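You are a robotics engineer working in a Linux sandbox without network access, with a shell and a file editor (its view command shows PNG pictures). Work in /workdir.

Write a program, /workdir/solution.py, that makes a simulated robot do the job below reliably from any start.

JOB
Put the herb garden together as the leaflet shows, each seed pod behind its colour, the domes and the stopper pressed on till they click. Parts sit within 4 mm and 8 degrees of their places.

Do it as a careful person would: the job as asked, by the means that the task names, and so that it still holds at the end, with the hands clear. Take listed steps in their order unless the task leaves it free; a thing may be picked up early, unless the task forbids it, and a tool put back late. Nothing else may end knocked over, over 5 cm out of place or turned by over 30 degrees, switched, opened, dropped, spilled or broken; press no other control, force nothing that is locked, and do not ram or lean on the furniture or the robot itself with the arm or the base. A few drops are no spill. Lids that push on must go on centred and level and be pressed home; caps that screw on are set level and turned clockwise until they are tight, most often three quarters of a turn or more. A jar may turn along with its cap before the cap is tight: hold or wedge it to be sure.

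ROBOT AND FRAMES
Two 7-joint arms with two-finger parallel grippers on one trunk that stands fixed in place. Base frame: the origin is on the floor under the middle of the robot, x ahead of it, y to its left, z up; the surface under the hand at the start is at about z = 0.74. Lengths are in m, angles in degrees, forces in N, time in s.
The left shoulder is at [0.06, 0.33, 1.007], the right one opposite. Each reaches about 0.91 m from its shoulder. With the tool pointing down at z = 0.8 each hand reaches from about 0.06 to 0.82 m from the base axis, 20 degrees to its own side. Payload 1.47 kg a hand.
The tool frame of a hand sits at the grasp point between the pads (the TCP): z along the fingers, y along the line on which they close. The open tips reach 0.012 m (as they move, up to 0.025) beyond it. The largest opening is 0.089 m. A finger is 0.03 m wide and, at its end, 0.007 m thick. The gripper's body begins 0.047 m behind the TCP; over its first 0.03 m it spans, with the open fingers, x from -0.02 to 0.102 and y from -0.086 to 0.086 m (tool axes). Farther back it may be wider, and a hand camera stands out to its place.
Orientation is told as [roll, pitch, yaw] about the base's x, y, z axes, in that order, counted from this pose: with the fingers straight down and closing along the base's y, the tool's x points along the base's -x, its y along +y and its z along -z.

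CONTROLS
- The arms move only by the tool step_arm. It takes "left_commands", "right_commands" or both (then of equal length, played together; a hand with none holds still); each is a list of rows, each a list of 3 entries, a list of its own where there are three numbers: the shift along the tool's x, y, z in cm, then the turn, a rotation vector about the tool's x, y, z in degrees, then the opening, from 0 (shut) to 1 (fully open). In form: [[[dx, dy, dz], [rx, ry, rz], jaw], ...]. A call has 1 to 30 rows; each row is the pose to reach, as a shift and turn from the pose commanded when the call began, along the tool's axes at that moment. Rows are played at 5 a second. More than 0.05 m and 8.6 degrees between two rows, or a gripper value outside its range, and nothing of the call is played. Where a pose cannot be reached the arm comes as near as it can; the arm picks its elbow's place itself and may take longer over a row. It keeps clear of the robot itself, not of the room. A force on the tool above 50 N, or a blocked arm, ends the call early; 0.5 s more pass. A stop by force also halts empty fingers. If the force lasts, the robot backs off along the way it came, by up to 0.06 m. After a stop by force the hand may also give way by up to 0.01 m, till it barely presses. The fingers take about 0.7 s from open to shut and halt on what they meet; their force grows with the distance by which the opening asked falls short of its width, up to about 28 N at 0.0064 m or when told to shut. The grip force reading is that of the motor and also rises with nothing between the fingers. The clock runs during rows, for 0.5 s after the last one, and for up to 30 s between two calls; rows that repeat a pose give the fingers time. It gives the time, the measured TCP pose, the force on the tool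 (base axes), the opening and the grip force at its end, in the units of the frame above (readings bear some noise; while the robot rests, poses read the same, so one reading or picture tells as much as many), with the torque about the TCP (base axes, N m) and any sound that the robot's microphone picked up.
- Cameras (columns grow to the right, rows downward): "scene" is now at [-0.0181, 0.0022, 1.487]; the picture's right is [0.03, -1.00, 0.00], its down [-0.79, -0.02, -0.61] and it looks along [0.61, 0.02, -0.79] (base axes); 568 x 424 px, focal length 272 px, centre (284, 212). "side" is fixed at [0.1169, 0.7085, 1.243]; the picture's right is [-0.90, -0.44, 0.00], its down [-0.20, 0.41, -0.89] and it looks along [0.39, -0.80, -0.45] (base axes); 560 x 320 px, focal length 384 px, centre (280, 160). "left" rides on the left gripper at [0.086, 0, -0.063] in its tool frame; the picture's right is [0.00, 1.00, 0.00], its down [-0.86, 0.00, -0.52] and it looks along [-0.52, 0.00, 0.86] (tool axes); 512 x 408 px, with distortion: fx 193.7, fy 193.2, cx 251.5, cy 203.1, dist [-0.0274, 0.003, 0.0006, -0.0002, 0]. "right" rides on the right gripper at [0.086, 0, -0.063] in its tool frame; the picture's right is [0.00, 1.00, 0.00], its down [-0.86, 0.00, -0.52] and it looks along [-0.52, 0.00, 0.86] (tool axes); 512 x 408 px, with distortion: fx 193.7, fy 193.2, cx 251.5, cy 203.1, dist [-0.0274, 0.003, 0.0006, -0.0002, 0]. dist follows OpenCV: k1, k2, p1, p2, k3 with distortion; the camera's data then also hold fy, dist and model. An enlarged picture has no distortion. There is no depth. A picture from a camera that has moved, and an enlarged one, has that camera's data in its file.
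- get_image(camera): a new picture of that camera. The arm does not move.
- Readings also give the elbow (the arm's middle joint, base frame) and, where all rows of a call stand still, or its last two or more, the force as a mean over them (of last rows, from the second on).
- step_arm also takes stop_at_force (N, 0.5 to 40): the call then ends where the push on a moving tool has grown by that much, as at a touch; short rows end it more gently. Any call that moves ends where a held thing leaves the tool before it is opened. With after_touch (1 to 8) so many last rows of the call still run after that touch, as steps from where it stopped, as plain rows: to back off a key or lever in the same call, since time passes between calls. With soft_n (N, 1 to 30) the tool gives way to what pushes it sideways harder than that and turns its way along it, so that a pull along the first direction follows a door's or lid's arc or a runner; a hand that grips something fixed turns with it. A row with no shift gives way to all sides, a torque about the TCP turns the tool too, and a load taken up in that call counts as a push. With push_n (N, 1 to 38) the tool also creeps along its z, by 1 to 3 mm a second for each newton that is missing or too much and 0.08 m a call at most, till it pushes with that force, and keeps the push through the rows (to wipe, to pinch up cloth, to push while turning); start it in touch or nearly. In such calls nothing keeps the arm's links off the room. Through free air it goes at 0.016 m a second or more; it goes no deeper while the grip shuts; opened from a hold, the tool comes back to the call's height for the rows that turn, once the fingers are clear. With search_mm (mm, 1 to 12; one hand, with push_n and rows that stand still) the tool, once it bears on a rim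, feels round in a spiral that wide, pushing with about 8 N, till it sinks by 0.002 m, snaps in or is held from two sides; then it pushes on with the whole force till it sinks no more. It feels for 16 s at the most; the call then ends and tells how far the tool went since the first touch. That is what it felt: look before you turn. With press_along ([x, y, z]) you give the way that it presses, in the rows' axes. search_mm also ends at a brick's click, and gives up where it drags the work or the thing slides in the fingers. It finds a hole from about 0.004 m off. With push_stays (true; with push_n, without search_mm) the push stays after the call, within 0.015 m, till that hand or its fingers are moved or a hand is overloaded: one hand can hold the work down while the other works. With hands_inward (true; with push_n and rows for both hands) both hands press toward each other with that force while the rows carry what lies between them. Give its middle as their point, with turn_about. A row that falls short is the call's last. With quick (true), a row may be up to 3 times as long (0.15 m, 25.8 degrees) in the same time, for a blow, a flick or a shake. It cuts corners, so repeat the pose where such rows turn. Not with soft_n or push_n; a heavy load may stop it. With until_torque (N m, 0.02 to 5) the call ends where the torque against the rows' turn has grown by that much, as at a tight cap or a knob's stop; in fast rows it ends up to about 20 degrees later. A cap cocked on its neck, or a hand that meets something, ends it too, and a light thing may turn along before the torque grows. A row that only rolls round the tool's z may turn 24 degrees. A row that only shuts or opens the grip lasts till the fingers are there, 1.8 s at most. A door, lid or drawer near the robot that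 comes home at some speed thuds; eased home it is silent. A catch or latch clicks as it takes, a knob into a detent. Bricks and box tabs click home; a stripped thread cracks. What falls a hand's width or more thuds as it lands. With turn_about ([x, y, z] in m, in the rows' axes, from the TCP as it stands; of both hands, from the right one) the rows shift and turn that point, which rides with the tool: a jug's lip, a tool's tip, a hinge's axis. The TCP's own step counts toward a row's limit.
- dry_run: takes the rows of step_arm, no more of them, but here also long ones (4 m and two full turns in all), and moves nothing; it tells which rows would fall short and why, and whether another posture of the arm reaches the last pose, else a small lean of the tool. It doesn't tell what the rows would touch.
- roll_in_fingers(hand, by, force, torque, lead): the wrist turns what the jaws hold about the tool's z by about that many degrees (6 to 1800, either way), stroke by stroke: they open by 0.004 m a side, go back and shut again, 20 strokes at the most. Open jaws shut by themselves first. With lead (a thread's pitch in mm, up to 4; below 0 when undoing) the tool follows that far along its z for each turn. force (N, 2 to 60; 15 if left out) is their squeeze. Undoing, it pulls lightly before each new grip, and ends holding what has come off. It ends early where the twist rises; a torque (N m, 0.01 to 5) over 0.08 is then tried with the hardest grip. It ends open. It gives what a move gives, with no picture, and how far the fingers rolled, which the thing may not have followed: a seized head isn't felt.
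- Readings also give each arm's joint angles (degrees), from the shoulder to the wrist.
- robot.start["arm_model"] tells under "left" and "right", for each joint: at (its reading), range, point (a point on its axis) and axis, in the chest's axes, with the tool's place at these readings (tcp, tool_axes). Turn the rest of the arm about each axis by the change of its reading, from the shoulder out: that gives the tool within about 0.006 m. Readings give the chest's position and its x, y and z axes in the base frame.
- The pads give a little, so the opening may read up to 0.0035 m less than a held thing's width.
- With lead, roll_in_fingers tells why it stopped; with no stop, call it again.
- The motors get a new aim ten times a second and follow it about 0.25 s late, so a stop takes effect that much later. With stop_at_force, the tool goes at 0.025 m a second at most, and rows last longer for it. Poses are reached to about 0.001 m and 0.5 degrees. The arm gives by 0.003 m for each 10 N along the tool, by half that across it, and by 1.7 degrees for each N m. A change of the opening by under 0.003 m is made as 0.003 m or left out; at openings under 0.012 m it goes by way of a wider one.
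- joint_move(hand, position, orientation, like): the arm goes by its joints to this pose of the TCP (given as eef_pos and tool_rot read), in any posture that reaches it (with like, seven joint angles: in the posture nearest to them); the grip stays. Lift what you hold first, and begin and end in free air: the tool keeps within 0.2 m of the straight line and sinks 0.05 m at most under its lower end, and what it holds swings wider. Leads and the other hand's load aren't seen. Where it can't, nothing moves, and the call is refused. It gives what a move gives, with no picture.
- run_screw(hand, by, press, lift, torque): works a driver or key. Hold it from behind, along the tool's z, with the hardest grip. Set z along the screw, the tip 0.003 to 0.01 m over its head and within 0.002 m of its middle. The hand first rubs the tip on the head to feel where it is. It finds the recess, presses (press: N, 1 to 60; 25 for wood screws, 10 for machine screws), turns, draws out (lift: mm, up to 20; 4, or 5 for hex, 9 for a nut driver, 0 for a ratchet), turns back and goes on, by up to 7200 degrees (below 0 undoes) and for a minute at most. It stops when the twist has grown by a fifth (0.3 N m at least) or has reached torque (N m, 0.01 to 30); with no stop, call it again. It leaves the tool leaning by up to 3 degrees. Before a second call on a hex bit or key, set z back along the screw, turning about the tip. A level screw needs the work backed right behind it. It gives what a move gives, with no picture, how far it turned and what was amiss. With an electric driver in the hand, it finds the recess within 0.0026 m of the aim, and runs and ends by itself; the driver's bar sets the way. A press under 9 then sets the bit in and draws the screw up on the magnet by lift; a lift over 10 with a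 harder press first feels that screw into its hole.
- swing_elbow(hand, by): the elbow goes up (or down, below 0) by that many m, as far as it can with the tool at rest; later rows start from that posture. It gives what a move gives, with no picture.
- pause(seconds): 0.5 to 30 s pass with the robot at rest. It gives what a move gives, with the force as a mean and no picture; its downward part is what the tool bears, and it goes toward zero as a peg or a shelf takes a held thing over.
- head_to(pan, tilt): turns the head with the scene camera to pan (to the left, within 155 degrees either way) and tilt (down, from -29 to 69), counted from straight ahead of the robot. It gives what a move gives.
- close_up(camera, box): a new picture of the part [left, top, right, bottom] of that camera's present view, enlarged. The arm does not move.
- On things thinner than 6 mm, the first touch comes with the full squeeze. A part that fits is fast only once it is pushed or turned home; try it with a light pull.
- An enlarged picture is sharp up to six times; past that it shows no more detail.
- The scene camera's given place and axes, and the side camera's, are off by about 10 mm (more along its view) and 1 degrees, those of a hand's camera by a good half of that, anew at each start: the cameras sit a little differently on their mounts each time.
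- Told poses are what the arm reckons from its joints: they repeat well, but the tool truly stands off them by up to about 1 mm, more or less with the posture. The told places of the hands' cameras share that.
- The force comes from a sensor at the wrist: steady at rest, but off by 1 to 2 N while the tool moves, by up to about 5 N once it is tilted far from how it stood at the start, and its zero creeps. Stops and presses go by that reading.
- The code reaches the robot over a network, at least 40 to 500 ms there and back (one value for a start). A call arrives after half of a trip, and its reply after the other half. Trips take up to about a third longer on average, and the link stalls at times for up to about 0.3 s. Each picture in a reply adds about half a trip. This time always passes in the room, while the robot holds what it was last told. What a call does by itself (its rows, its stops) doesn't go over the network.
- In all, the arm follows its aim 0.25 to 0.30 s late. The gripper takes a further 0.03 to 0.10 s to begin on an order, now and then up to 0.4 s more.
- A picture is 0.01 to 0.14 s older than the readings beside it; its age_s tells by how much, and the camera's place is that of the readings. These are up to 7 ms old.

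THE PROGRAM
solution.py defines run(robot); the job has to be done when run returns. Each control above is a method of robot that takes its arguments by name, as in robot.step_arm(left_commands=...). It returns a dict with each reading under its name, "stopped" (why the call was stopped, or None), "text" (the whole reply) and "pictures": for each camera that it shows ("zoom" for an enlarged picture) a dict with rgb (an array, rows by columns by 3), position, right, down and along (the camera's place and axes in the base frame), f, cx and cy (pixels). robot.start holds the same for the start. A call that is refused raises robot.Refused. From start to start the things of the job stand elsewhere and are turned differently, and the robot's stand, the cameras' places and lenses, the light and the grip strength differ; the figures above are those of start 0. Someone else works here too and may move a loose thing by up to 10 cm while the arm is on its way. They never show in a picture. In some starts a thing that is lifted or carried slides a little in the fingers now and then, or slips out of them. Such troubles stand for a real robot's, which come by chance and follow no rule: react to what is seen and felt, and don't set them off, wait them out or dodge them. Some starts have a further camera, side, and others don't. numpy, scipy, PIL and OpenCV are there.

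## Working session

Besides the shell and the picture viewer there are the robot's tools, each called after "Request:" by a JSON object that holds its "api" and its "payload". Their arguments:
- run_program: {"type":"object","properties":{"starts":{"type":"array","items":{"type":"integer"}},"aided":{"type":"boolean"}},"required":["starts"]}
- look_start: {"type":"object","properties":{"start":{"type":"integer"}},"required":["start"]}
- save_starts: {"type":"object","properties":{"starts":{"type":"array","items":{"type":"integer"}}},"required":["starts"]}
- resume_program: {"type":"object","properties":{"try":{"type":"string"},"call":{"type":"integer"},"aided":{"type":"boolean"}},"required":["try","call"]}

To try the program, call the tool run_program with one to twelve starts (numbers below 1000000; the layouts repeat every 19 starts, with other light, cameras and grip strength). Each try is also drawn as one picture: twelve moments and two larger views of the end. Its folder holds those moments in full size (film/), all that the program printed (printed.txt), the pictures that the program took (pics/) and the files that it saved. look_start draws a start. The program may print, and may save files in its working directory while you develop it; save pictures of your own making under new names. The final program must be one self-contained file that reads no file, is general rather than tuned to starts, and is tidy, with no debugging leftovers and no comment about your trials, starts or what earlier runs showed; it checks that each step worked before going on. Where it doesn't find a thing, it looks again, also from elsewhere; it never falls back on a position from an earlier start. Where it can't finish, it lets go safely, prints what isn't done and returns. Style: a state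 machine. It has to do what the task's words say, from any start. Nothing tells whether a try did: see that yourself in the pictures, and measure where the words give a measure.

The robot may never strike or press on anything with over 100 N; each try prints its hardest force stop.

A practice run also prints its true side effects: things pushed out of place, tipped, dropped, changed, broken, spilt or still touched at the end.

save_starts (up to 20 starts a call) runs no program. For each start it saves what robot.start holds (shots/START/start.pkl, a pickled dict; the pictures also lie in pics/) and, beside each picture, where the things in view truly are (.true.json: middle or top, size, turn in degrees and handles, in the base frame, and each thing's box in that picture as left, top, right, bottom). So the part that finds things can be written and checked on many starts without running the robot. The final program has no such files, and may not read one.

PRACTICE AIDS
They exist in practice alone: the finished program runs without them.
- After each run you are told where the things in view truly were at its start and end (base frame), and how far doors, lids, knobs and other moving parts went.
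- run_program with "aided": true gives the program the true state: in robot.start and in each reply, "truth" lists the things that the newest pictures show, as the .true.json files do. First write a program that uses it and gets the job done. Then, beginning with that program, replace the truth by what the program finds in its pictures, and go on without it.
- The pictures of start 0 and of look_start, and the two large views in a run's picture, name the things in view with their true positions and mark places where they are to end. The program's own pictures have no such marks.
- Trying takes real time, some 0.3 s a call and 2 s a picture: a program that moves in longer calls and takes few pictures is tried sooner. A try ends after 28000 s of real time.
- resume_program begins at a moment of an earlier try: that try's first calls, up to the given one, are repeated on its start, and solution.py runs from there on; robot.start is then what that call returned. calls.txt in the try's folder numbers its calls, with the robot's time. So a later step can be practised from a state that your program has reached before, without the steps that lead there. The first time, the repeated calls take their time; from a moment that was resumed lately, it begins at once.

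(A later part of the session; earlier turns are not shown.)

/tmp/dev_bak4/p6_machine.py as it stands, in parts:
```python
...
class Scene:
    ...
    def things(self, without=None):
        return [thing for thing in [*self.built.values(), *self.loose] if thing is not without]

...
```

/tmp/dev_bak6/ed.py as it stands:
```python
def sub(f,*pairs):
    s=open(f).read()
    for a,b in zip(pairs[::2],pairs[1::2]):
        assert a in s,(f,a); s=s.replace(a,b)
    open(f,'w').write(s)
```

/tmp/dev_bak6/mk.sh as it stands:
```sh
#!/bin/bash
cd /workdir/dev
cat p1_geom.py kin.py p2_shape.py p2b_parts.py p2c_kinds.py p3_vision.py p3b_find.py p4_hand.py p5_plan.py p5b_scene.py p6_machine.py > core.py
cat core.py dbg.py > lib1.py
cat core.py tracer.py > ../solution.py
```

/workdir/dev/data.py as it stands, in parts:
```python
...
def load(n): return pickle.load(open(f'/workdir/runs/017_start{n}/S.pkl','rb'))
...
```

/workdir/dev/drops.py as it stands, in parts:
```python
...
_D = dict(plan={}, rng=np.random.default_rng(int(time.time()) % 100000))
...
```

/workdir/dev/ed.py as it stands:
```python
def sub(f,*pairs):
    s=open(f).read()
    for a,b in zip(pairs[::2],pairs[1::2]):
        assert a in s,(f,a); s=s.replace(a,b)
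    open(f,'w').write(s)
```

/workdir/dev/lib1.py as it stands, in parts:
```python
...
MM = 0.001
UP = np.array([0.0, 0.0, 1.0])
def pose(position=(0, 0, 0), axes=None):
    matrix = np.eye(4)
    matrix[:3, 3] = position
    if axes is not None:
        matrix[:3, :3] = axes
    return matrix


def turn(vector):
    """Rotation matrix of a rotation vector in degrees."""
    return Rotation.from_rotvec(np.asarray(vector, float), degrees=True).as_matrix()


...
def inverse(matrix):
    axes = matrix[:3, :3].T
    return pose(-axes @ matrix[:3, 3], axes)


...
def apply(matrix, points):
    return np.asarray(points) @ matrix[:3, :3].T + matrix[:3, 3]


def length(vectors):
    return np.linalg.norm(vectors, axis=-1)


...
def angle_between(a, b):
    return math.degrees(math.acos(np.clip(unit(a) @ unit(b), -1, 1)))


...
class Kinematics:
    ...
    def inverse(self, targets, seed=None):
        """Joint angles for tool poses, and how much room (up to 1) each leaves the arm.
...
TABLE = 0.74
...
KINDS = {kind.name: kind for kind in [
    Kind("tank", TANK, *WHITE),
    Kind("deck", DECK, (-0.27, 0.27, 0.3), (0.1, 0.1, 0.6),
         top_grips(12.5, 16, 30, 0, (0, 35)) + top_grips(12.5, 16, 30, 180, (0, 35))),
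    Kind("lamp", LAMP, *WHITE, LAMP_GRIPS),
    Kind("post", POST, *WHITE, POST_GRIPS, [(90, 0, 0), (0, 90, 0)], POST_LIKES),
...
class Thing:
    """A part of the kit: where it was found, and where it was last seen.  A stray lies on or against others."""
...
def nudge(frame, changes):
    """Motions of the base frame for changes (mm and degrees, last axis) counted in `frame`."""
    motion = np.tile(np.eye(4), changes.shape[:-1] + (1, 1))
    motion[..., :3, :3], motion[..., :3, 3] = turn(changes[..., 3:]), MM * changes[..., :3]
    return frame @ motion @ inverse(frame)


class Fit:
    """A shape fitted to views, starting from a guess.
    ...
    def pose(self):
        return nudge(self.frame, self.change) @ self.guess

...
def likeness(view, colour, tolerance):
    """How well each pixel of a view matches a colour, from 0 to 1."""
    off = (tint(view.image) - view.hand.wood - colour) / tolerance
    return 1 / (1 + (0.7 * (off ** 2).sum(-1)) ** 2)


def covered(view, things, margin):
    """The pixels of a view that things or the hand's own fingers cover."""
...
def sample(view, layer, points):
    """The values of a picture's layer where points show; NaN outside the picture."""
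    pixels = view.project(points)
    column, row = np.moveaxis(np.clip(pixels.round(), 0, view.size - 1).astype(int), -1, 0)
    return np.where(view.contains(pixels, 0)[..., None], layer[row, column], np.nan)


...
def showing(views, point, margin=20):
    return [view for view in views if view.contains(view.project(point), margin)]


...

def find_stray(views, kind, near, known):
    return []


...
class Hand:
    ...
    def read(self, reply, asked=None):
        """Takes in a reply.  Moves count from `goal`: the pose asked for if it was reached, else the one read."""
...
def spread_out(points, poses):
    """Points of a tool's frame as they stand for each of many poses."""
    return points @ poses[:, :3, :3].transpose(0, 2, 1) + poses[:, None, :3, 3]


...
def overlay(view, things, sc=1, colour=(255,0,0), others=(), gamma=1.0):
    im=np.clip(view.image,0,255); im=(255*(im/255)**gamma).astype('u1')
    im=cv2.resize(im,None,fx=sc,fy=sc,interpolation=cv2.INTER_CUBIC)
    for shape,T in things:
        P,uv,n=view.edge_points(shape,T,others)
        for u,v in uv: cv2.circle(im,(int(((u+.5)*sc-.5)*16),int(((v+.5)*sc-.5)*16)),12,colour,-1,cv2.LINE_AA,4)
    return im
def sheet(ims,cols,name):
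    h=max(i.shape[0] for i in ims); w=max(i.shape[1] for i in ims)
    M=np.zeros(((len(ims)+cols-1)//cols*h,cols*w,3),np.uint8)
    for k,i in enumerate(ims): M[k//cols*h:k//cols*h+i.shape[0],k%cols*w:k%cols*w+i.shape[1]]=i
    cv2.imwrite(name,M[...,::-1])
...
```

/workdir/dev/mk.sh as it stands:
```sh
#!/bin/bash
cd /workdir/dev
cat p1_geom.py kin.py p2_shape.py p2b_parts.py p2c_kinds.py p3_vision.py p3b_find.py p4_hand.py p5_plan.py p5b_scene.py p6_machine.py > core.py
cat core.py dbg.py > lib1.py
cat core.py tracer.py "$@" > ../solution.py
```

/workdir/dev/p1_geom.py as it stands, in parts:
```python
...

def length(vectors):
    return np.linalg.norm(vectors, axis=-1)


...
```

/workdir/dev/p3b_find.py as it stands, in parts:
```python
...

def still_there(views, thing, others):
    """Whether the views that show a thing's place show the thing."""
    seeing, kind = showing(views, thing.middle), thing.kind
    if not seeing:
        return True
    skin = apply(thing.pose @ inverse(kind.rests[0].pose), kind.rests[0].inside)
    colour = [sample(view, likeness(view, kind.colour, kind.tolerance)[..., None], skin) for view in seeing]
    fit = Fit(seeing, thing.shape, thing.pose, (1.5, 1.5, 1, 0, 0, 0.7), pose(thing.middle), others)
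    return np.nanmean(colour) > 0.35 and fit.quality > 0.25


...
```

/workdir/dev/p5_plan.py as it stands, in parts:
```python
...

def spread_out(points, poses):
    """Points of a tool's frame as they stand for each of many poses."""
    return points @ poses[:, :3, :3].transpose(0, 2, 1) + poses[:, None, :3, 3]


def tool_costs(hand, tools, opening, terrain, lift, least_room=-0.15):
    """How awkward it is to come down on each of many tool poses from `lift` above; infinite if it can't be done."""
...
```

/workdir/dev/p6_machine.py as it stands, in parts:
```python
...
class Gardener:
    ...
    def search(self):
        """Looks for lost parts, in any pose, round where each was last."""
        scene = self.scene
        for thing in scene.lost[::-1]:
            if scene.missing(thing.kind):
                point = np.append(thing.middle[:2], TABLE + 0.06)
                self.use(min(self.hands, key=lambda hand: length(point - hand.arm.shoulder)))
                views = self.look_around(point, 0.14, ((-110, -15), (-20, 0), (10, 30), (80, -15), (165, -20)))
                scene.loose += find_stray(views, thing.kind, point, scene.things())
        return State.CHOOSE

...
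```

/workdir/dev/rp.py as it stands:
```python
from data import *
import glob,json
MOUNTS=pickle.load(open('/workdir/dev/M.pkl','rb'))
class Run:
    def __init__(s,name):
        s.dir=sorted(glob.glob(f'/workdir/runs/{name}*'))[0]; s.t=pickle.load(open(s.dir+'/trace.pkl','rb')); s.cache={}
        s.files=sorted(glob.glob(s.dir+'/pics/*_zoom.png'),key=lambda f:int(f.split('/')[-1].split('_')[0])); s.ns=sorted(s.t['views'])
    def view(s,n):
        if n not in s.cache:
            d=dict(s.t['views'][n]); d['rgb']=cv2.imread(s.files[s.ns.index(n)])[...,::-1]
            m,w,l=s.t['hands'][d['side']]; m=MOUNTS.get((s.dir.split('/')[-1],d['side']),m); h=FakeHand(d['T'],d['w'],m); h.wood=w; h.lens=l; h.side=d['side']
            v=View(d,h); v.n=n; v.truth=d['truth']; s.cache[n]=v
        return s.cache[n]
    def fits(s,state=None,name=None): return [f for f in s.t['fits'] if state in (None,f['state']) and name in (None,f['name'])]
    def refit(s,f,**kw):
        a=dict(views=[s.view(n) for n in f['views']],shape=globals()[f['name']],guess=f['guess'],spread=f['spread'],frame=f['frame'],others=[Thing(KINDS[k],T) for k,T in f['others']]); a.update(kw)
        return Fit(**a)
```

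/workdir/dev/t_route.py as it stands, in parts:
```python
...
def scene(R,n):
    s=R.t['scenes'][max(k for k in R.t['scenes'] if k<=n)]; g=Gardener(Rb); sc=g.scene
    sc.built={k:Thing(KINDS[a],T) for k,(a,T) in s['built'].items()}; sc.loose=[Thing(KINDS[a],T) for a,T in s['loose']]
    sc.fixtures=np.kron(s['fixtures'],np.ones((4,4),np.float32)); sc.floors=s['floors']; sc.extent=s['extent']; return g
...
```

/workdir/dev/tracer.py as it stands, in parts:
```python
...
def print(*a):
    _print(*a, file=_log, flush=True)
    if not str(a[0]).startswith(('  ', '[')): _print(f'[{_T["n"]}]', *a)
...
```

View /tmp/m.png

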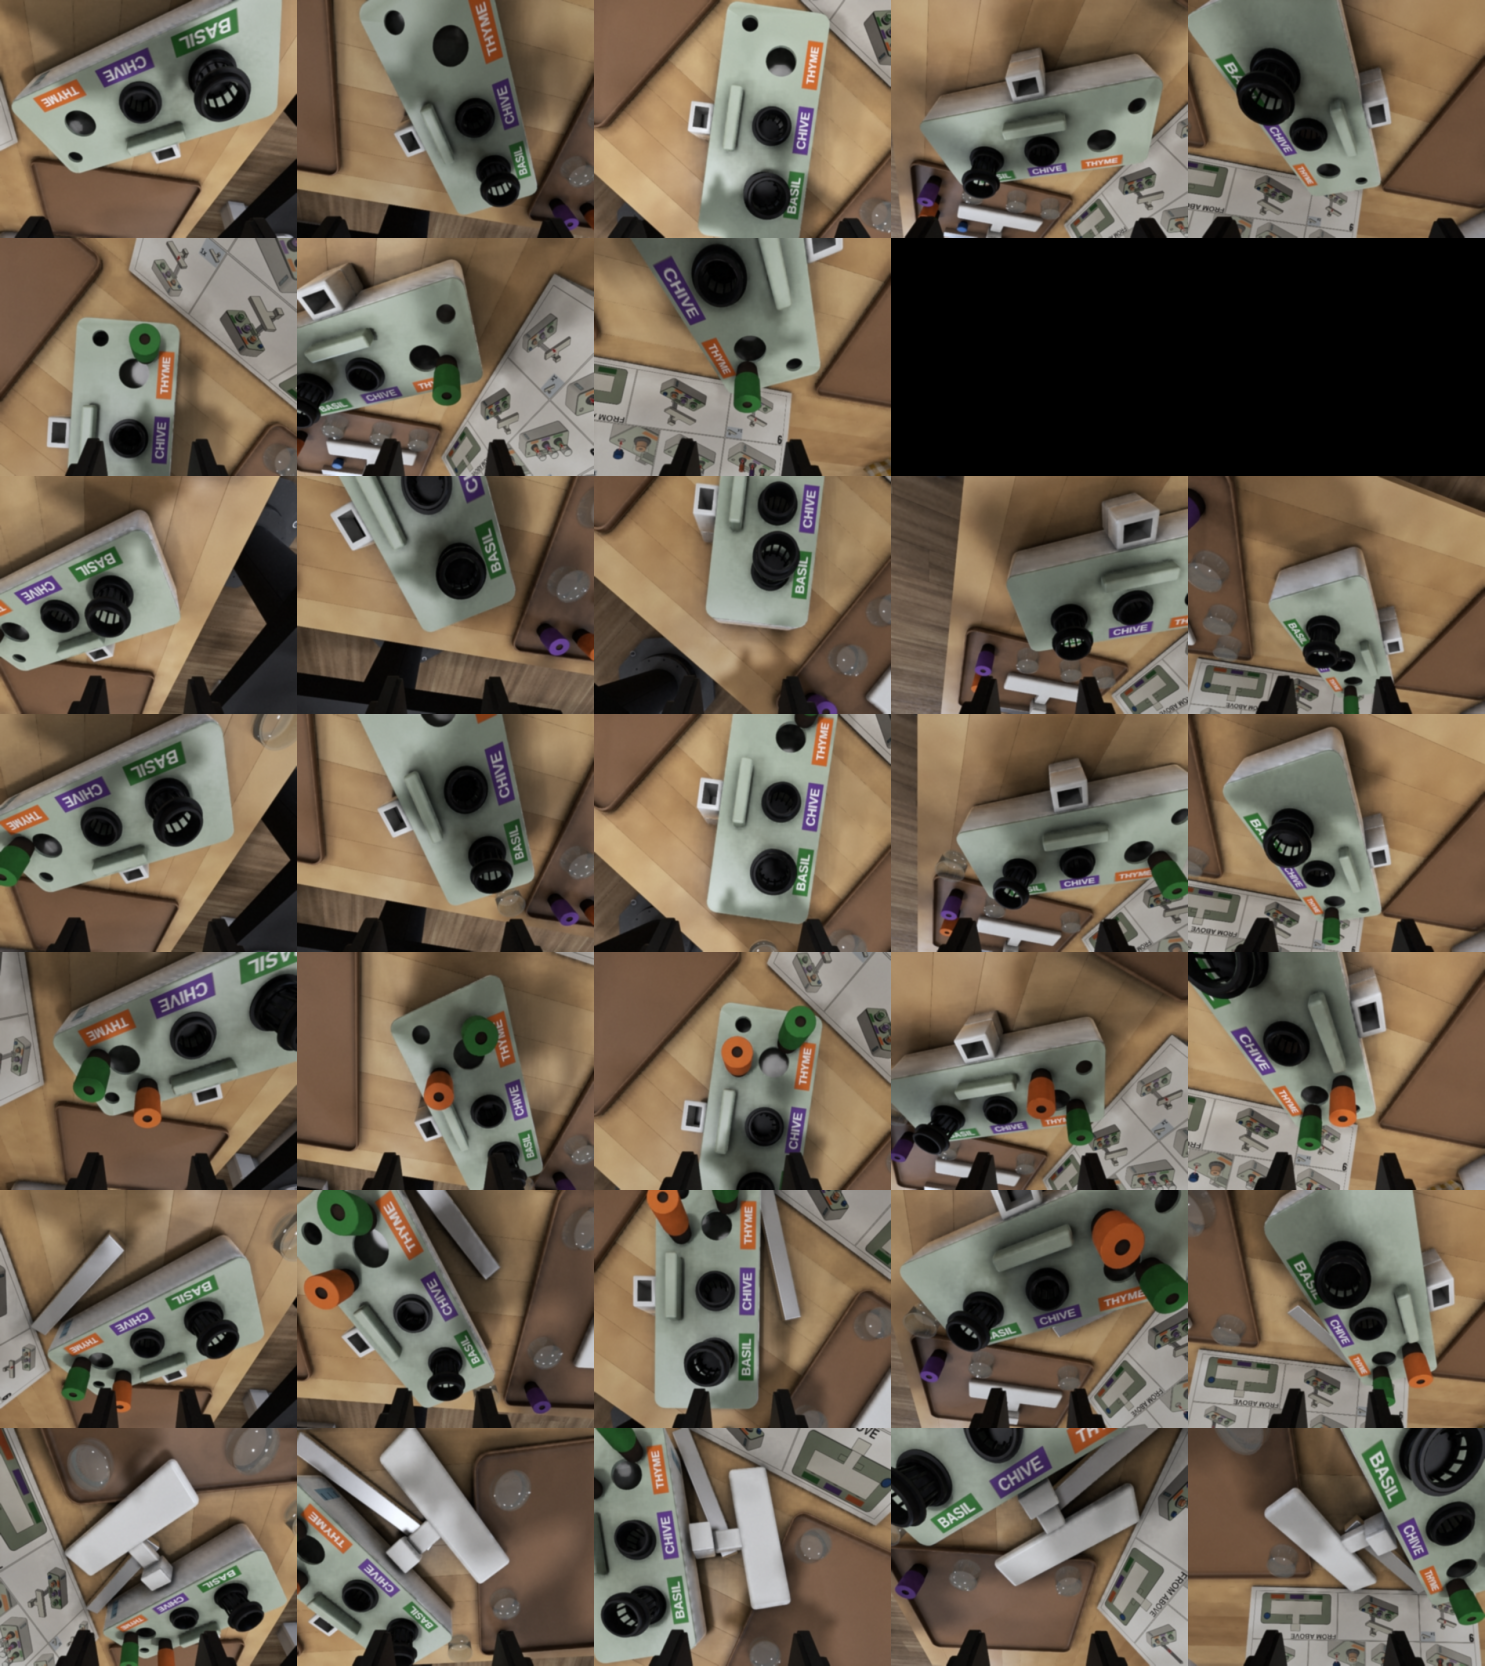

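```bash
cd /workdir/dev; python - <<'E'
from ed import sub
sub('p3b_find.py','''def find_stray(views, kind, near, known):
    return []
''','''def all_attitudes(count, spins):
    """Rotations that point the z axis evenly all round, each with several spins about it."""
    tilts = np.degrees(np.arccos(np.linspace(1, -1, count)))
    return np.array([turn((0, 0, 137.5 * index)) @ turn((0, tilt, 0)) @ turn((0, 0, 360 * spin / spins))
                     for index, tilt in enumerate(tilts) for spin in range(spins)])


def find_stray(views, kind, near, known):
    """The things (one at most) of a kind that lie near a point in whatever pose, as a dropped one may.

    The kind's colour in all views gives a rough volume.  The shape is laid into that in many attitudes,
    and the edges decide between them.
    """
    shape, cell, random = kind.shape, 4 * MM, np.random.default_rng(0)
    grid = np.append(near[:2] - 0.18, TABLE) + cell * np.stack(np.indices((90, 90, 40)), -1)
    alike = [thing for thing in known if length((thing.kind.colour - kind.colour) / kind.tolerance) < 0.3]
    layers = [np.where(covered(view, alike, 2), np.nan, likeness(view, kind.colour, kind.tolerance)) for view in views]
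    shown = np.array([sample(view, layer[..., None], grid)[..., 0] for view, layer in zip(views, layers)])
    volume = (np.nansum(shown, 0) / np.maximum(np.isfinite(shown).sum(0) + 0.3, 2.5)) ** 2
    rest = kind.rests[0]
    inner, outer = (apply(inverse(rest.pose), points) - shape.middle for points in (rest.inside, np.vstack(rest.beside)))

    def fill(poses, points):
        cells = (spread_out(points, poses) - grid[0, 0, 0]) / cell
        return ndimage.map_coordinates(volume, np.moveaxis(cells, -1, 0), order=1).mean(1)

    blur, rated = ndimage.gaussian_filter(volume, shape.radius / cell / 3, mode="constant"), []
    for _ in range(3):
        peak = grid[np.unravel_index(blur.argmax(), blur.shape)]
        blur[length(grid - peak) < 1.3 * shape.radius] = 0
        poses = np.array([pose(peak, axes) for axes in all_attitudes(30, 1 if kind.round else 8)])
        for step in (0.3, 0.3, 0.2, 0.2, 0.1, 0.1, 0.05):
            changes = random.normal(size=(len(poses), 40, 6)) * step * np.repeat((shape.radius / MM, 40 * (not kind.round)), 3)
            changes[:, 0] = 0
            trials = (poses[:, None] @ nudge(np.eye(4), changes)).reshape(-1, 4, 4)
            scores = (fill(trials, inner) - 0.7 * fill(trials, outer)).reshape(len(poses), -1)
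            poses = trials[40 * np.arange(len(poses)) + scores.argmax(1)]
        rated += zip(scores.max(1), poses)
    rated = sorted(rated, key=lambda entry: -entry[0])[:45]
    guesses = [place @ pose(-shape.middle) for score, place in rated if score > 0.4 * rated[0][0] > 0.02]
    for spread, keep in (((4, 4, 4, 10, 10, 5), 5), ((2, 2, 2, 6, 6, 2), 1)):
        fits = [Fit(showing(views, apply(guess, shape.middle), 0), shape, guess, spread, guess @ pose(shape.middle), known)
                for guess in guesses]
        fits.sort(key=lambda fit: -fit.quality * fill((fit.pose @ pose(shape.middle))[None], inner)[0] ** 0.5)
        guesses = [fit.pose for fit in fits[:keep]]
    DBG.append((rated, fits))
    return [Thing(kind, fit.pose, stray=True) for fit in fits[:1] if fit.quality > 0.3]


DBG = []
''')
E
./mk.sh; cat > t_stray.py <<'E'
from rp import *
import lib1
R=Run(sys.argv[1]); S=pickle.load(open(R.dir+'/strays.pkl','rb'))
ims=[]
for i,s in enumerate(S):
    if len(sys.argv)>2 and str(i) not in sys.argv[2:]: continue
    V=[R.view(n) for n in s['views']]; kind=KINDS[s['kind']]; t0=time.time()
    r=find_stray(V,kind,s['near'],[Thing(KINDS[k],T) for k,T in s['known']])
    rated,fits=lib1.DBG[-1]
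    tr={tuple(t['centre']):t for v in V for t in v.truth if s['kind'] in t['name'] and ('post' in t['name'])==(s['kind']=='post')}
    print(i,s['kind'],len(V),'%.0fs'%(time.time()-t0),'scores %.2f..%.2f'%(rated[0][0],rated[-1][0]),[(round(f.quality,2),(apply(f.pose,kind.shape.middle)*1000).round().tolist(),round(angle_between(f.pose[:3,2],UP))) for f in fits[:3]],'\n     truth',[(c,t['tilt']) for c,t in tr.items() if length(np.array(c)[:2]-s['near'][:2])<0.25])
    row=[cv2.resize(overlay(v,[(kind.shape,f.pose) for f in fits[:1]],colour=(255,0,255)),None,fx=0.58,fy=0.58,interpolation=cv2.INTER_AREA) for v in V]
    ims+=row+[row[0]*0]*(5-len(row))
sheet(ims,5,'/tmp/m.png')
E
python t_stray.py 033
```

```text
Traceback (most recent call last):
  File "/workdir/dev/t_stray.py", line 8, in <module>
    r=find_stray(V,kind,s['near'],[Thing(KINDS[k],T) for k,T in s['known']])
  File "/workdir/dev/lib1.py", line 841, in find_stray
    trials = (poses[:, None] @ nudge(np.eye(4), changes)).reshape(-1, 4, 4)
                               ~~~~~^^^^^^^^^^^^^^^^^^^^
  File "/workdir/dev/lib1.py", line 593, in nudge
    motion[..., :3, :3], motion[..., :3, 3] = turn(changes[..., 3:]), MM * changes[..., :3]
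                                              ~~~~^^^^^^^^^^^^^^^^^^
  File "/workdir/dev/lib1.py", line 30, in turn
    return Rotation.from_rotvec(np.asarray(vector, float), degrees=True).as_matrix()
           ~~~~~~~~~~~~~~~~~~~~^^^^^^^^^^^^^^^^^^^^^^^^^^^^^^^^^^^^^^^^^
  File "scipy/spatial/transform/_rotation.pyx", line 1280, in scipy.spatial.transform._rotation.Rotation.from_rotvec
ValueError: Expected `rot_vec` to have shape (3,) or (N, 3), got (30, 40, 3)
```

```bash
cd /workdir/dev; python - <<'E'
from ed import sub
sub('p3b_find.py','''            changes = random.normal(size=(len(poses), 40, 6)) * step * np.repeat((shape.radius / MM, 40 * (not kind.round)), 3)
            changes[:, 0] = 0
            trials = (poses[:, None] @ nudge(np.eye(4), changes)).reshape(-1, 4, 4)
''','''            changes = random.normal(size=(40, 6)) * step * np.repeat((min(40, shape.radius / MM), 60 * (not kind.round)), 3)
            changes[0] = 0
            trials = (poses[:, None] @ nudge(np.eye(4), changes)).reshape(-1, 4, 4)
''')
E
./mk.sh; python t_stray.py 033
```

```text
0 basket 5 19s scores 0.39..0.22 [(0.55, [537.0, -70.0, 803.0], 0), (0.54, [537.0, -70.0, 803.0], 1), (0.51, [536.0, -64.0, 815.0], 152)] 
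     truth [((0.536, -0.071, 0.804), 0), ((0.475, -0.114, 0.844), 0), ((0.475, -0.114, 0.804), 0)]
1 basil 3 10s scores 0.36..0.25 [(0.68, [624.0, -25.0, 842.0], 1), (0.68, [624.0, -25.0, 842.0], 1), (0.68, [624.0, -25.0, 842.0], 1)] 
     truth [((0.624, -0.026, 0.842), 0)]
2 stopper 5 0s scores 0.02..0.01 [] 
     truth []
3 dome 5 11s scores 0.31..0.25 [(0.51, [383.0, -195.0, 758.0], 178), (0.5, [383.0, -195.0, 758.0], 178), (0.51, [383.0, -195.0, 758.0], 179)] 
     truth [((0.382, -0.195, 0.757), 180), ((0.473, -0.272, 0.761), 0)]
4 thyme 5 17s scores 0.43..0.31 [(0.68, [566.0, -2.0, 842.0], 0), (0.41, [566.0, -2.0, 845.0], 175), (0.41, [566.0, -2.0, 845.0], 175)] 
     truth [((0.566, -0.003, 0.842), 0)]
5 post 5 22s scores 0.56..0.44 [(0.68, [639.0, -100.0, 749.0], 91), (0.66, [639.0, -101.0, 749.0], 91), (0.61, [642.0, -96.0, 750.0], 89)] 
     truth [((0.643, -0.096, 0.748), 90)]
6 lamp 5 29s scores 0.75..0.62 [(0.81, [601.0, -164.0, 775.0], 9), (0.81, [601.0, -164.0, 775.0], 9), (0.81, [601.0, -164.0, 775.0], 9)] 
     truth [((0.6, -0.165, 0.774), 9)]
```

```bash
cd /workdir/dev; python - <<'E'
s=open('p3b_find.py').read()
a=s.index('def all_attitudes'); b=s.index('def still_there')
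new='''class Blob:
    """The space near a point that views show in a kind's colour, leaving out known things of that colour."""

    CELL = 4 * MM

    def __init__(self, views, kind, near, known):
        self.kind, self.corner = kind, np.append(near[:2] - 0.18, TABLE)
        self.grid = self.corner + self.CELL * np.stack(np.indices((90, 90, 40)), -1)
        alike = [thing for thing in known if length((thing.kind.colour - kind.colour) / kind.tolerance) < 0.3]
        layers = [likeness(view, kind.colour, kind.tolerance) for view in views]
        shown = np.array([sample(view, np.where(covered(view, alike, 2), np.nan, layer)[..., None], self.grid)[..., 0]
                          for view, layer in zip(views, layers)])
        self.density = (np.nansum(shown, 0) / np.maximum(np.isfinite(shown).sum(0) + 0.3, 2.5)) ** 2

    def fill(self, poses, beside=False):
        """The mean density on the kind's shape, or just beside it, for each of many poses."""
        rest = self.kind.rests[0]
        points = apply(inverse(rest.pose), np.vstack(rest.beside) if beside else rest.inside)
        cells = (spread_out(points, poses) - self.corner) / self.CELL
        return ndimage.map_coordinates(self.density, np.moveaxis(cells, -1, 0), order=1).mean(1)

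    def guesses(self, count):
        """Poses in many attitudes in which the kind's shape fills the densest places well."""
        shape, turns, random = self.kind.shape, not self.kind.round, np.random.default_rng(0)
        attitudes = [turn((0, 0, 137.5 * index)) @ turn((0, math.degrees(math.acos(z)), 0)) @ turn((0, 0, spin))
                     for index, z in enumerate(np.linspace(1, -1, 30)) for spin in range(0, 360, 45 if turns else 360)]
        spread = np.repeat((min(40, shape.radius / MM), 60 * turns), 3)
        blur, rated = ndimage.gaussian_filter(self.density, shape.radius / self.CELL / 3, mode="constant"), []
        for _ in range(3):
            peak = self.grid[np.unravel_index(blur.argmax(), blur.shape)]
            blur[length(self.grid - peak) < 1.3 * shape.radius] = 0
            poses = np.array([pose(peak, axes) @ pose(-shape.middle) for axes in attitudes])
            for step in (0.3, 0.3, 0.2, 0.2, 0.1, 0.1, 0.05):
                changes = np.vstack([np.zeros(6), step * spread * random.normal(size=(39, 6))])
                trials = (poses[:, None] @ nudge(pose(shape.middle), changes)).reshape(-1, 4, 4)
                scores = (self.fill(trials) - 0.7 * self.fill(trials, beside=True)).reshape(len(poses), -1)
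                poses = trials[len(changes) * np.arange(len(poses)) + scores.argmax(1)]
            rated += zip(scores.max(1), poses)
        rated.sort(key=lambda entry: -entry[0])
        return [place for score, place in rated[:count] if score > max(0.05, 0.4 * rated[0][0])]


def find_stray(views, kind, near, known):
    """The things of a kind (one at most) that lie near a point in whatever pose, as a dropped one may."""
    blob, shape, fits = Blob(views, kind, near, known), kind.shape, []
    guesses = blob.guesses(45)
    for spread in ((4, 4, 4, 10, 10, 5), (2, 2, 2, 6, 6, 2)):
        fits = [Fit(showing(views, apply(guess, shape.middle), 0), shape, guess, spread, guess @ pose(shape.middle), known)
                for guess in guesses]
        fits.sort(key=lambda fit: -fit.quality * math.sqrt(blob.fill(fit.pose[None])[0]))
        guesses = [fit.pose for fit in fits[:5]]
    return [Thing(kind, fit.pose, stray=True) for fit in fits[:1] if fit.quality > 0.33]


'''
open('p3b_find.py','w').write(s[:a]+new+s[b:])
from ed import sub
sub('p5_plan.py','''def spread_out(points, poses):
    """Points of a tool's frame as they stand for each of many poses."""
    return points @ poses[:, :3, :3].transpose(0, 2, 1) + poses[:, None, :3, 3]


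''','')
sub('p1_geom.py','''def length(vectors):''','''def spread_out(points, poses):
    """Points of a frame as they stand for each of many poses of it."""
    return points @ poses[:, :3, :3].transpose(0, 2, 1) + poses[:, None, :3, 3]


def length(vectors):''')
sub('t_stray.py','    rated,fits=lib1.DBG[-1]\n','    fits=r\n',"'scores %.2f..%.2f'%(rated[0][0],rated[-1][0]),[(round(f.quality,2),","[(")
sub('p6_machine.py','''                scene.loose += find_stray(views, thing.kind, point, scene.things())
''','''                scene.loose += find_stray(views, thing.kind, point, scene.things()) if len(views) > 1 else []
''')
E
./mk.sh; python t_stray.py 033 0 3 5
cat > x_inject.py <<'E'
_run_plain = run
def run(robot):
    rng = np.random.default_rng(int(abs(robot.start['left_eef_pos'][0] * 1e4 + robot.start['right_eef_pos'][1] * 1e5)) + SEED)
    for group in GROUPS:
        _D['plan'][group[rng.integers(len(group))]] = [rng.uniform(*SHARES)]
    print('plan', _D['plan'])
    _run_plain(robot)
SEED = 1; SHARES = (0.1, 0.97)
GROUPS = [['filter', 'basil basket', 'chive basket', 'thyme basket'], ['basil pod', 'chive pod', 'thyme pod'], ['basil dome', 'chive dome', 'thyme dome', 'stopper'], ]
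E
./mk.sh drops.py x_inject.py
```

```text
0 basket 5 18s [([537.0, -70.0, 803.0], 1)] 
     truth [((0.536, -0.071, 0.804), 0), ((0.475, -0.114, 0.844), 0), ((0.475, -0.114, 0.804), 0)]
3 dome 5 10s [([383.0, -195.0, 758.0], 178)] 
     truth [((0.382, -0.195, 0.757), 180), ((0.473, -0.272, 0.761), 0)]
5 post 5 19s [([639.0, -100.0, 749.0], 91)] 
     truth [((0.643, -0.096, 0.748), 90)]
```

Request:
{"api": "run_program", "payload": {"starts": [2,3,4,5], "aided": true}}

```text
start 2: the program crashed; ended at 624 s after 354 calls; force stops 0; side effects: none; picture: runs/034_start2/film.png
truly, at the start (base frame, m): herb garden tank middle [0.529, 0.104, 0.775], turned 166.0 degrees; filter cartridge middle [0.633, 0.459, 0.77], turned -94.0 degrees; grow deck middle [0.512, 0.334, 0.76], turned -4.0 degrees; net basket middle [0.406, 0.475, 0.766], turned -94.0 degrees; basil seed pod middle [0.409, -0.255, 0.772], turned -90.0 degrees; net basket middle [0.482, 0.469, 0.766], turned -94.0 degrees; chive seed pod middle [0.41, -0.13, 0.772], turned -90.0 degrees; net basket middle [0.558, 0.464, 0.766], turned -94.0 degrees; thyme seed pod middle [0.41, -0.192, 0.772], turned -90.0 degrees; lamp post middle [0.531, -0.337, 0.752], turned -90.0 degrees; grow lamp middle [0.561, -0.246, 0.761], turned 180.0 degrees; sprouting dome middle [0.654, -0.127, 0.761], turned -90.0 degrees; sprouting dome middle [0.577, -0.127, 0.761], turned -90.0 degrees; sprouting dome middle [0.499, -0.138, 0.761], turned -22.0 degrees; filler stopper middle [0.479, -0.283, 0.755], turned -90.0 degrees; brown parts tray middle [0.531, -0.225, 0.747], turned -90.0 degrees
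truly, at the end (base frame, m): herb garden tank middle [0.533, 0.101, 0.775], turned 166.0 degrees; filter cartridge middle [0.568, 0.084, 0.773], turned -169.0 degrees; grow deck middle [0.537, 0.114, 0.818], turned 166.0 degrees; net basket middle [0.539, 0.123, 0.804], turned -143.0 degrees; basil seed pod middle [0.612, 0.105, 0.814], turned -44.0 degrees; net basket middle [0.612, 0.105, 0.804], turned -104.0 degrees; chive seed pod middle [0.499, -0.055, 0.754], turned -156.0 degrees; net basket middle [0.466, 0.143, 0.804], turned -161.0 degrees; thyme seed pod middle [0.41, -0.192, 0.772], turned -90.0 degrees; lamp post middle [0.531, -0.337, 0.752], turned -90.0 degrees; grow lamp middle [0.561, -0.246, 0.761], turned 180.0 degrees; sprouting dome middle [0.654, -0.127, 0.761], turned -90.0 degrees; sprouting dome middle [0.577, -0.127, 0.761], turned -90.0 degrees; sprouting dome middle [0.499, -0.138, 0.761], turned -22.0 degrees; filler stopper middle [0.479, -0.283, 0.755], turned -90.0 degrees; brown parts tray middle [0.515, 0.389, 0.747], turned -94.0 degrees
[0] plan {'basil basket': [0.2402781640007504], 'chive pod': [0.8029843375394237], 'thyme dome': [0.2857692285008937]}
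[147] DROPPED basil basket at [0.6  0.36 0.89]
[148] basil basket: the part slipped out of the fingers
[258] DROPPED chive pod at [0.53 0.09 0.94]
[259] chive pod: the part slipped out of the fingers
[278] chive pod: the part is not where it was
[309] chive pod: the part rests another way than it seemed
[314] chive pod: the fingers met something on their way down
Traceback (most recent call last):
  File "solution.py", line 1834, in run
    _run_plain(robot)
    ~~~~~~~~~~^^^^^^^
  File "solution.py", line 1793, in run
    try: _run(_Rb(robot))
         ~~~~^^^^^^^^^^^^
  File "solution.py", line 1705, in run
    Gardener(robot).run()
    ~~~~~~~~~~~~~~~~~~~^^
  File "solution.py", line 1292, in run
    state = getattr(self, state.name.lower())()
  File "solution.py", line 1742, in g
    r = f(self)
  File "solution.py", line 1471, in survey
    self.scene.take_stock([view for hand in hands for view in self.overview(hand)])
    ~~~~~~~~~~~~~~~~~~~~~^^^^^^^^^^^^^^^^^^^^^^^^^^^^^^^^^^^^^^^^^^^^^^^^^^^^^^^^^^
  File "solution.py", line 1786, in _stock2
    r = _stock(self, *a, **kw); print('    stock', *[f'{t.kind.name}{(t.middle * 1000).round().astype(int)}t{math.degrees(math.acos(min(1, t.pose[2, 2]))):.0f}' for t in self.things() if t in self.loose or t.kind.name == 'tank'], [s.kind.name for s in self.seats[5:8]]); return r
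                                                                                                                          ~~~~~~~~~^^^^^^^^^^^^^^^^^^^^^^
ValueError: math domain error

start 3: the program ran to its end; ended at 1070 s after 587 calls; force stops 0; side effects: none; picture: runs/034_start3/film.png
truly, at the start (base frame, m): herb garden tank middle [0.513, 0.099, 0.775], turned 178.0 degrees; filter cartridge middle [0.653, 0.459, 0.77], turned -92.0 degrees; grow deck middle [0.536, 0.331, 0.76], turned -2.0 degrees; net basket middle [0.426, 0.468, 0.766], turned -92.0 degrees; basil seed pod middle [0.418, -0.25, 0.772], turned -82.0 degrees; net basket middle [0.502, 0.465, 0.766], turned -92.0 degrees; chive seed pod middle [0.4, -0.126, 0.772], turned -82.0 degrees; net basket middle [0.578, 0.462, 0.766], turned -92.0 degrees; thyme seed pod middle [0.409, -0.188, 0.772], turned -82.0 degrees; lamp post middle [0.551, -0.313, 0.752], turned -82.0 degrees; grow lamp middle [0.567, -0.219, 0.761], turned -172.0 degrees; sprouting dome middle [0.641, -0.088, 0.761], turned -82.0 degrees; sprouting dome middle [0.565, -0.099, 0.761], turned -82.0 degrees; sprouting dome middle [0.461, -0.107, 0.761], turned -167.0 degrees; filler stopper middle [0.491, -0.268, 0.755], turned -82.0 degrees; brown parts tray middle [0.535, -0.203, 0.747], turned -82.0 degrees
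truly, at the end (base frame, m): herb garden tank middle [0.515, 0.096, 0.775], turned 178.0 degrees; filter cartridge middle [0.553, 0.086, 0.774], turned -141.0 degrees; grow deck middle [0.515, 0.109, 0.818], turned 178.0 degrees; net basket middle [0.44, 0.122, 0.804], turned -138.0 degrees; basil seed pod middle [0.59, 0.116, 0.814], turned -53.0 degrees; net basket middle [0.514, 0.119, 0.804], turned -155.0 degrees; chive seed pod middle [0.514, 0.119, 0.814], turned -69.0 degrees; net basket middle [0.59, 0.116, 0.804], turned -91.0 degrees; thyme seed pod middle [0.44, 0.123, 0.814], turned -59.0 degrees; lamp post middle [0.512, 0.037, 0.865], turned 178.0 degrees; grow lamp middle [0.514, 0.084, 0.948], turned 178.0 degrees; sprouting dome middle [0.44, 0.122, 0.834], turned 61.0 degrees; sprouting dome middle [0.514, 0.119, 0.834], turned -84.0 degrees; sprouting dome middle [0.59, 0.116, 0.834], turned -138.0 degrees; filler stopper middle [0.402, 0.082, 0.817], turned 35.0 degrees; brown parts tray middle [0.538, 0.386, 0.747], turned -92.0 degrees
[0] plan {'thyme basket': [0.4564093741673283], 'basil pod': [0.7005839371663426], 'thyme dome': [0.7264986867618103]}
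[187] call 187 step_arm heard thud stopped None
[187] DROPPED thyme basket at [0.47 0.29 0.89]
[188] thyme basket: the part slipped out of the fingers
[237] call 237 step_arm heard thud stopped None
[237] DROPPED basil pod at [0.58 0.02 0.92]
[238] basil pod: the part slipped out of the fingers
[385] call 385 step_arm heard thud stopped None
[385] DROPPED thyme dome at [0.49 0.09 0.93]
[386] thyme dome: the part slipped out of the fingers
[405] thyme dome: the part rests another way than it seemed
[415] refused joint_move it found no way there; nothing moved
[518] post: the part does not go in
[537] post: the part does not go in
[584] The herb garden is put together.

start 4: the program ran to its end; ended at 1105 s after 697 calls; force stops 0; side effects: none; picture: runs/034_start4/film.png
truly, at the start (base frame, m): herb garden tank middle [0.55, 0.078, 0.775], turned -3.0 degrees; filter cartridge middle [0.667, 0.444, 0.77], turned -89.0 degrees; grow deck middle [0.558, 0.308, 0.76], turned 1.0 degrees; net basket middle [0.44, 0.439, 0.766], turned -89.0 degrees; basil seed pod middle [0.434, -0.293, 0.772], turned -90.0 degrees; net basket middle [0.516, 0.441, 0.766], turned -89.0 degrees; chive seed pod middle [0.433, -0.168, 0.772], turned -90.0 degrees; net basket middle [0.592, 0.442, 0.766], turned -89.0 degrees; thyme seed pod middle [0.433, -0.23, 0.772], turned -90.0 degrees; lamp post middle [0.556, -0.374, 0.752], turned -90.0 degrees; grow lamp middle [0.586, -0.282, 0.761], turned -180.0 degrees; sprouting dome middle [0.677, -0.163, 0.761], turned -90.0 degrees; sprouting dome middle [0.6, -0.163, 0.761], turned -90.0 degrees; sprouting dome middle [0.521, -0.153, 0.761], turned 39.0 degrees; filler stopper middle [0.504, -0.32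, 0.755], turned -90.0 degrees; brown parts tray middle [0.556, -0.262, 0.747], turned -90.0 degrees
truly, at the end (base frame, m): herb garden tank middle [0.561, 0.077, 0.775], turned -2.0 degrees; filter cartridge middle [0.524, 0.087, 0.773], turned 178.0 degrees; grow deck middle [0.559, 0.064, 0.818], turned -3.0 degrees; net basket middle [0.483, 0.058, 0.804], turned -91.0 degrees; basil seed pod middle [0.483, 0.058, 0.814], turned -91.0 degrees; net basket middle [0.559, 0.053, 0.804], turned -170.0 degrees; chive seed pod middle [0.559, 0.053, 0.814], turned -93.0 degrees; net basket middle [0.633, 0.05, 0.804], turned -123.0 degrees; thyme seed pod middle [0.633, 0.051, 0.814], turned -64.0 degrees; lamp post middle [0.564, 0.136, 0.865], turned 178.0 degrees; grow lamp middle [0.563, 0.089, 0.948], turned -2.0 degrees; sprouting dome middle [0.633, 0.05, 0.834], turned 71.0 degrees; sprouting dome middle [0.559, 0.053, 0.834], turned -63.0 degrees; sprouting dome middle [0.483, 0.058, 0.834], turned 51.0 degrees; filler stopper middle [0.673, 0.09, 0.817], turned -139.0 degrees; brown parts tray middle [0.557, 0.363, 0.747], turned -89.0 degrees
[0] plan {'basil basket': [0.19730938568717316], 'chive pod': [0.3757411934982634], 'thyme dome': [0.3791679829617265]}
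[144] call 144 step_arm heard thud stopped None
[144] DROPPED basil basket at [0.48 0.35 0.92]
[145] basil basket: the part slipped out of the fingers
[256] call 256 step_arm heard thud stopped None
[256] DROPPED chive pod at [ 0.51 -0.07  0.91]
[257] chive pod: the part slipped out of the fingers
[370] call 370 step_arm heard thud stopped None
[370] DROPPED thyme dome at [ 0.67 -0.06  0.92]
[371] thyme dome: the part slipped out of the fingers
[392] thyme dome: the part rests another way than it seemed
[609] refused joint_move it found no way there; nothing moved
[630] post: the part does not go in
[649] post: the part does not go in
[694] The herb garden is put together.

start 5: the program ran to its end; ended at 1257 s after 824 calls; force stops 0; side effects: none; picture: runs/034_start5/film.png
truly, at the start (base frame, m): herb garden tank middle [0.534, 0.027, 0.775], turned -38.0 degrees; filter cartridge middle [0.636, 0.426, 0.77], turned -89.0 degrees; grow deck middle [0.526, 0.291, 0.76], turned 1.0 degrees; net basket middle [0.409, 0.423, 0.766], turned -89.0 degrees; basil seed pod middle [0.41, -0.305, 0.772], turned -90.0 degrees; net basket middle [0.485, 0.424, 0.766], turned -89.0 degrees; chive seed pod middle [0.41, -0.18, 0.772], turned -90.0 degrees; net basket middle [0.561, 0.425, 0.766], turned -89.0 degrees; thyme seed pod middle [0.41, -0.242, 0.772], turned -90.0 degrees; lamp post middle [0.532, -0.387, 0.752], turned -90.0 degrees; grow lamp middle [0.562, -0.296, 0.761], turned -180.0 degrees; sprouting dome middle [0.654, -0.177, 0.761], turned -90.0 degrees; sprouting dome middle [0.58, -0.168, 0.761], turned -54.0 degrees; sprouting dome middle [0.487, -0.177, 0.761], turned -90.0 degrees; filler stopper middle [0.48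, -0.333, 0.755], turned -90.0 degrees; brown parts tray middle [0.532, -0.275, 0.747], turned -90.0 degrees
truly, at the end (base frame, m): herb garden tank middle [0.537, 0.028, 0.775], turned -37.0 degrees; filter cartridge middle [0.513, 0.057, 0.774], turned 158.0 degrees; grow deck middle [0.528, 0.018, 0.818], turned -37.0 degrees; net basket middle [0.522, 0.01, 0.804], turned -143.0 degrees; basil seed pod middle [0.461, 0.055, 0.814], turned -52.0 degrees; net basket middle [0.581, -0.036, 0.804], turned -99.0 degrees; chive seed pod middle [0.522, 0.01, 0.814], turned -105.0 degrees; net basket middle [0.462, 0.055, 0.804], turned -111.0 degrees; thyme seed pod middle [0.58, -0.036, 0.814], turned -63.0 degrees; lamp post middle [0.572, 0.075, 0.865], turned 143.0 degrees; grow lamp middle [0.544, 0.038, 0.948], turned -37.0 degrees; sprouting dome middle [0.462, 0.055, 0.834], turned -52.0 degrees; sprouting dome middle [0.522, 0.01, 0.834], turned -32.0 degrees; sprouting dome middle [0.581, -0.036, 0.834], turned -125.0 degrees; filler stopper middle [0.636, -0.026, 0.817], turned -8.0 degrees; brown parts tray middle [0.526, 0.347, 0.747], turned -89.0 degrees
[0] plan {'basil basket': [0.5052057653521658], 'chive pod': [0.5245403170748137], 'basil dome': [0.6427067274227751]}
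[140] call 140 step_arm heard thud stopped None
[140] DROPPED basil basket at [0.51 0.21 0.89]
[141] basil basket: the part slipped out of the fingers
[199] thyme basket: no hand can take the part to its place
[224] refused joint_move it found no way there; nothing moved
[313] call 313 step_arm heard thud stopped None
[313] DROPPED chive pod at [ 0.49 -0.06  0.92]
[314] chive pod: the part slipped out of the fingers
[381] call 381 step_arm heard thud stopped None
[381] DROPPED basil dome at [ 0.48 -0.01  0.92]
[382] basil dome: the part slipped out of the fingers
[447] thyme dome: the part rests another way than it seemed
[556] thyme dome: the part does not go in
[610] refused joint_move it found no way there; nothing moved
[647] lamp: the part does not show in the fingers as it should
[662] lamp: the part does not go in
[678] lamp: the part does not go in
[690] lamp: the part does not go in
[706] lamp: the part does not go in
[722] lamp: the part does not go in
[738] lamp: the part does not go in
[750] lamp: the part does not go in
[820] The herb garden is put together.
```

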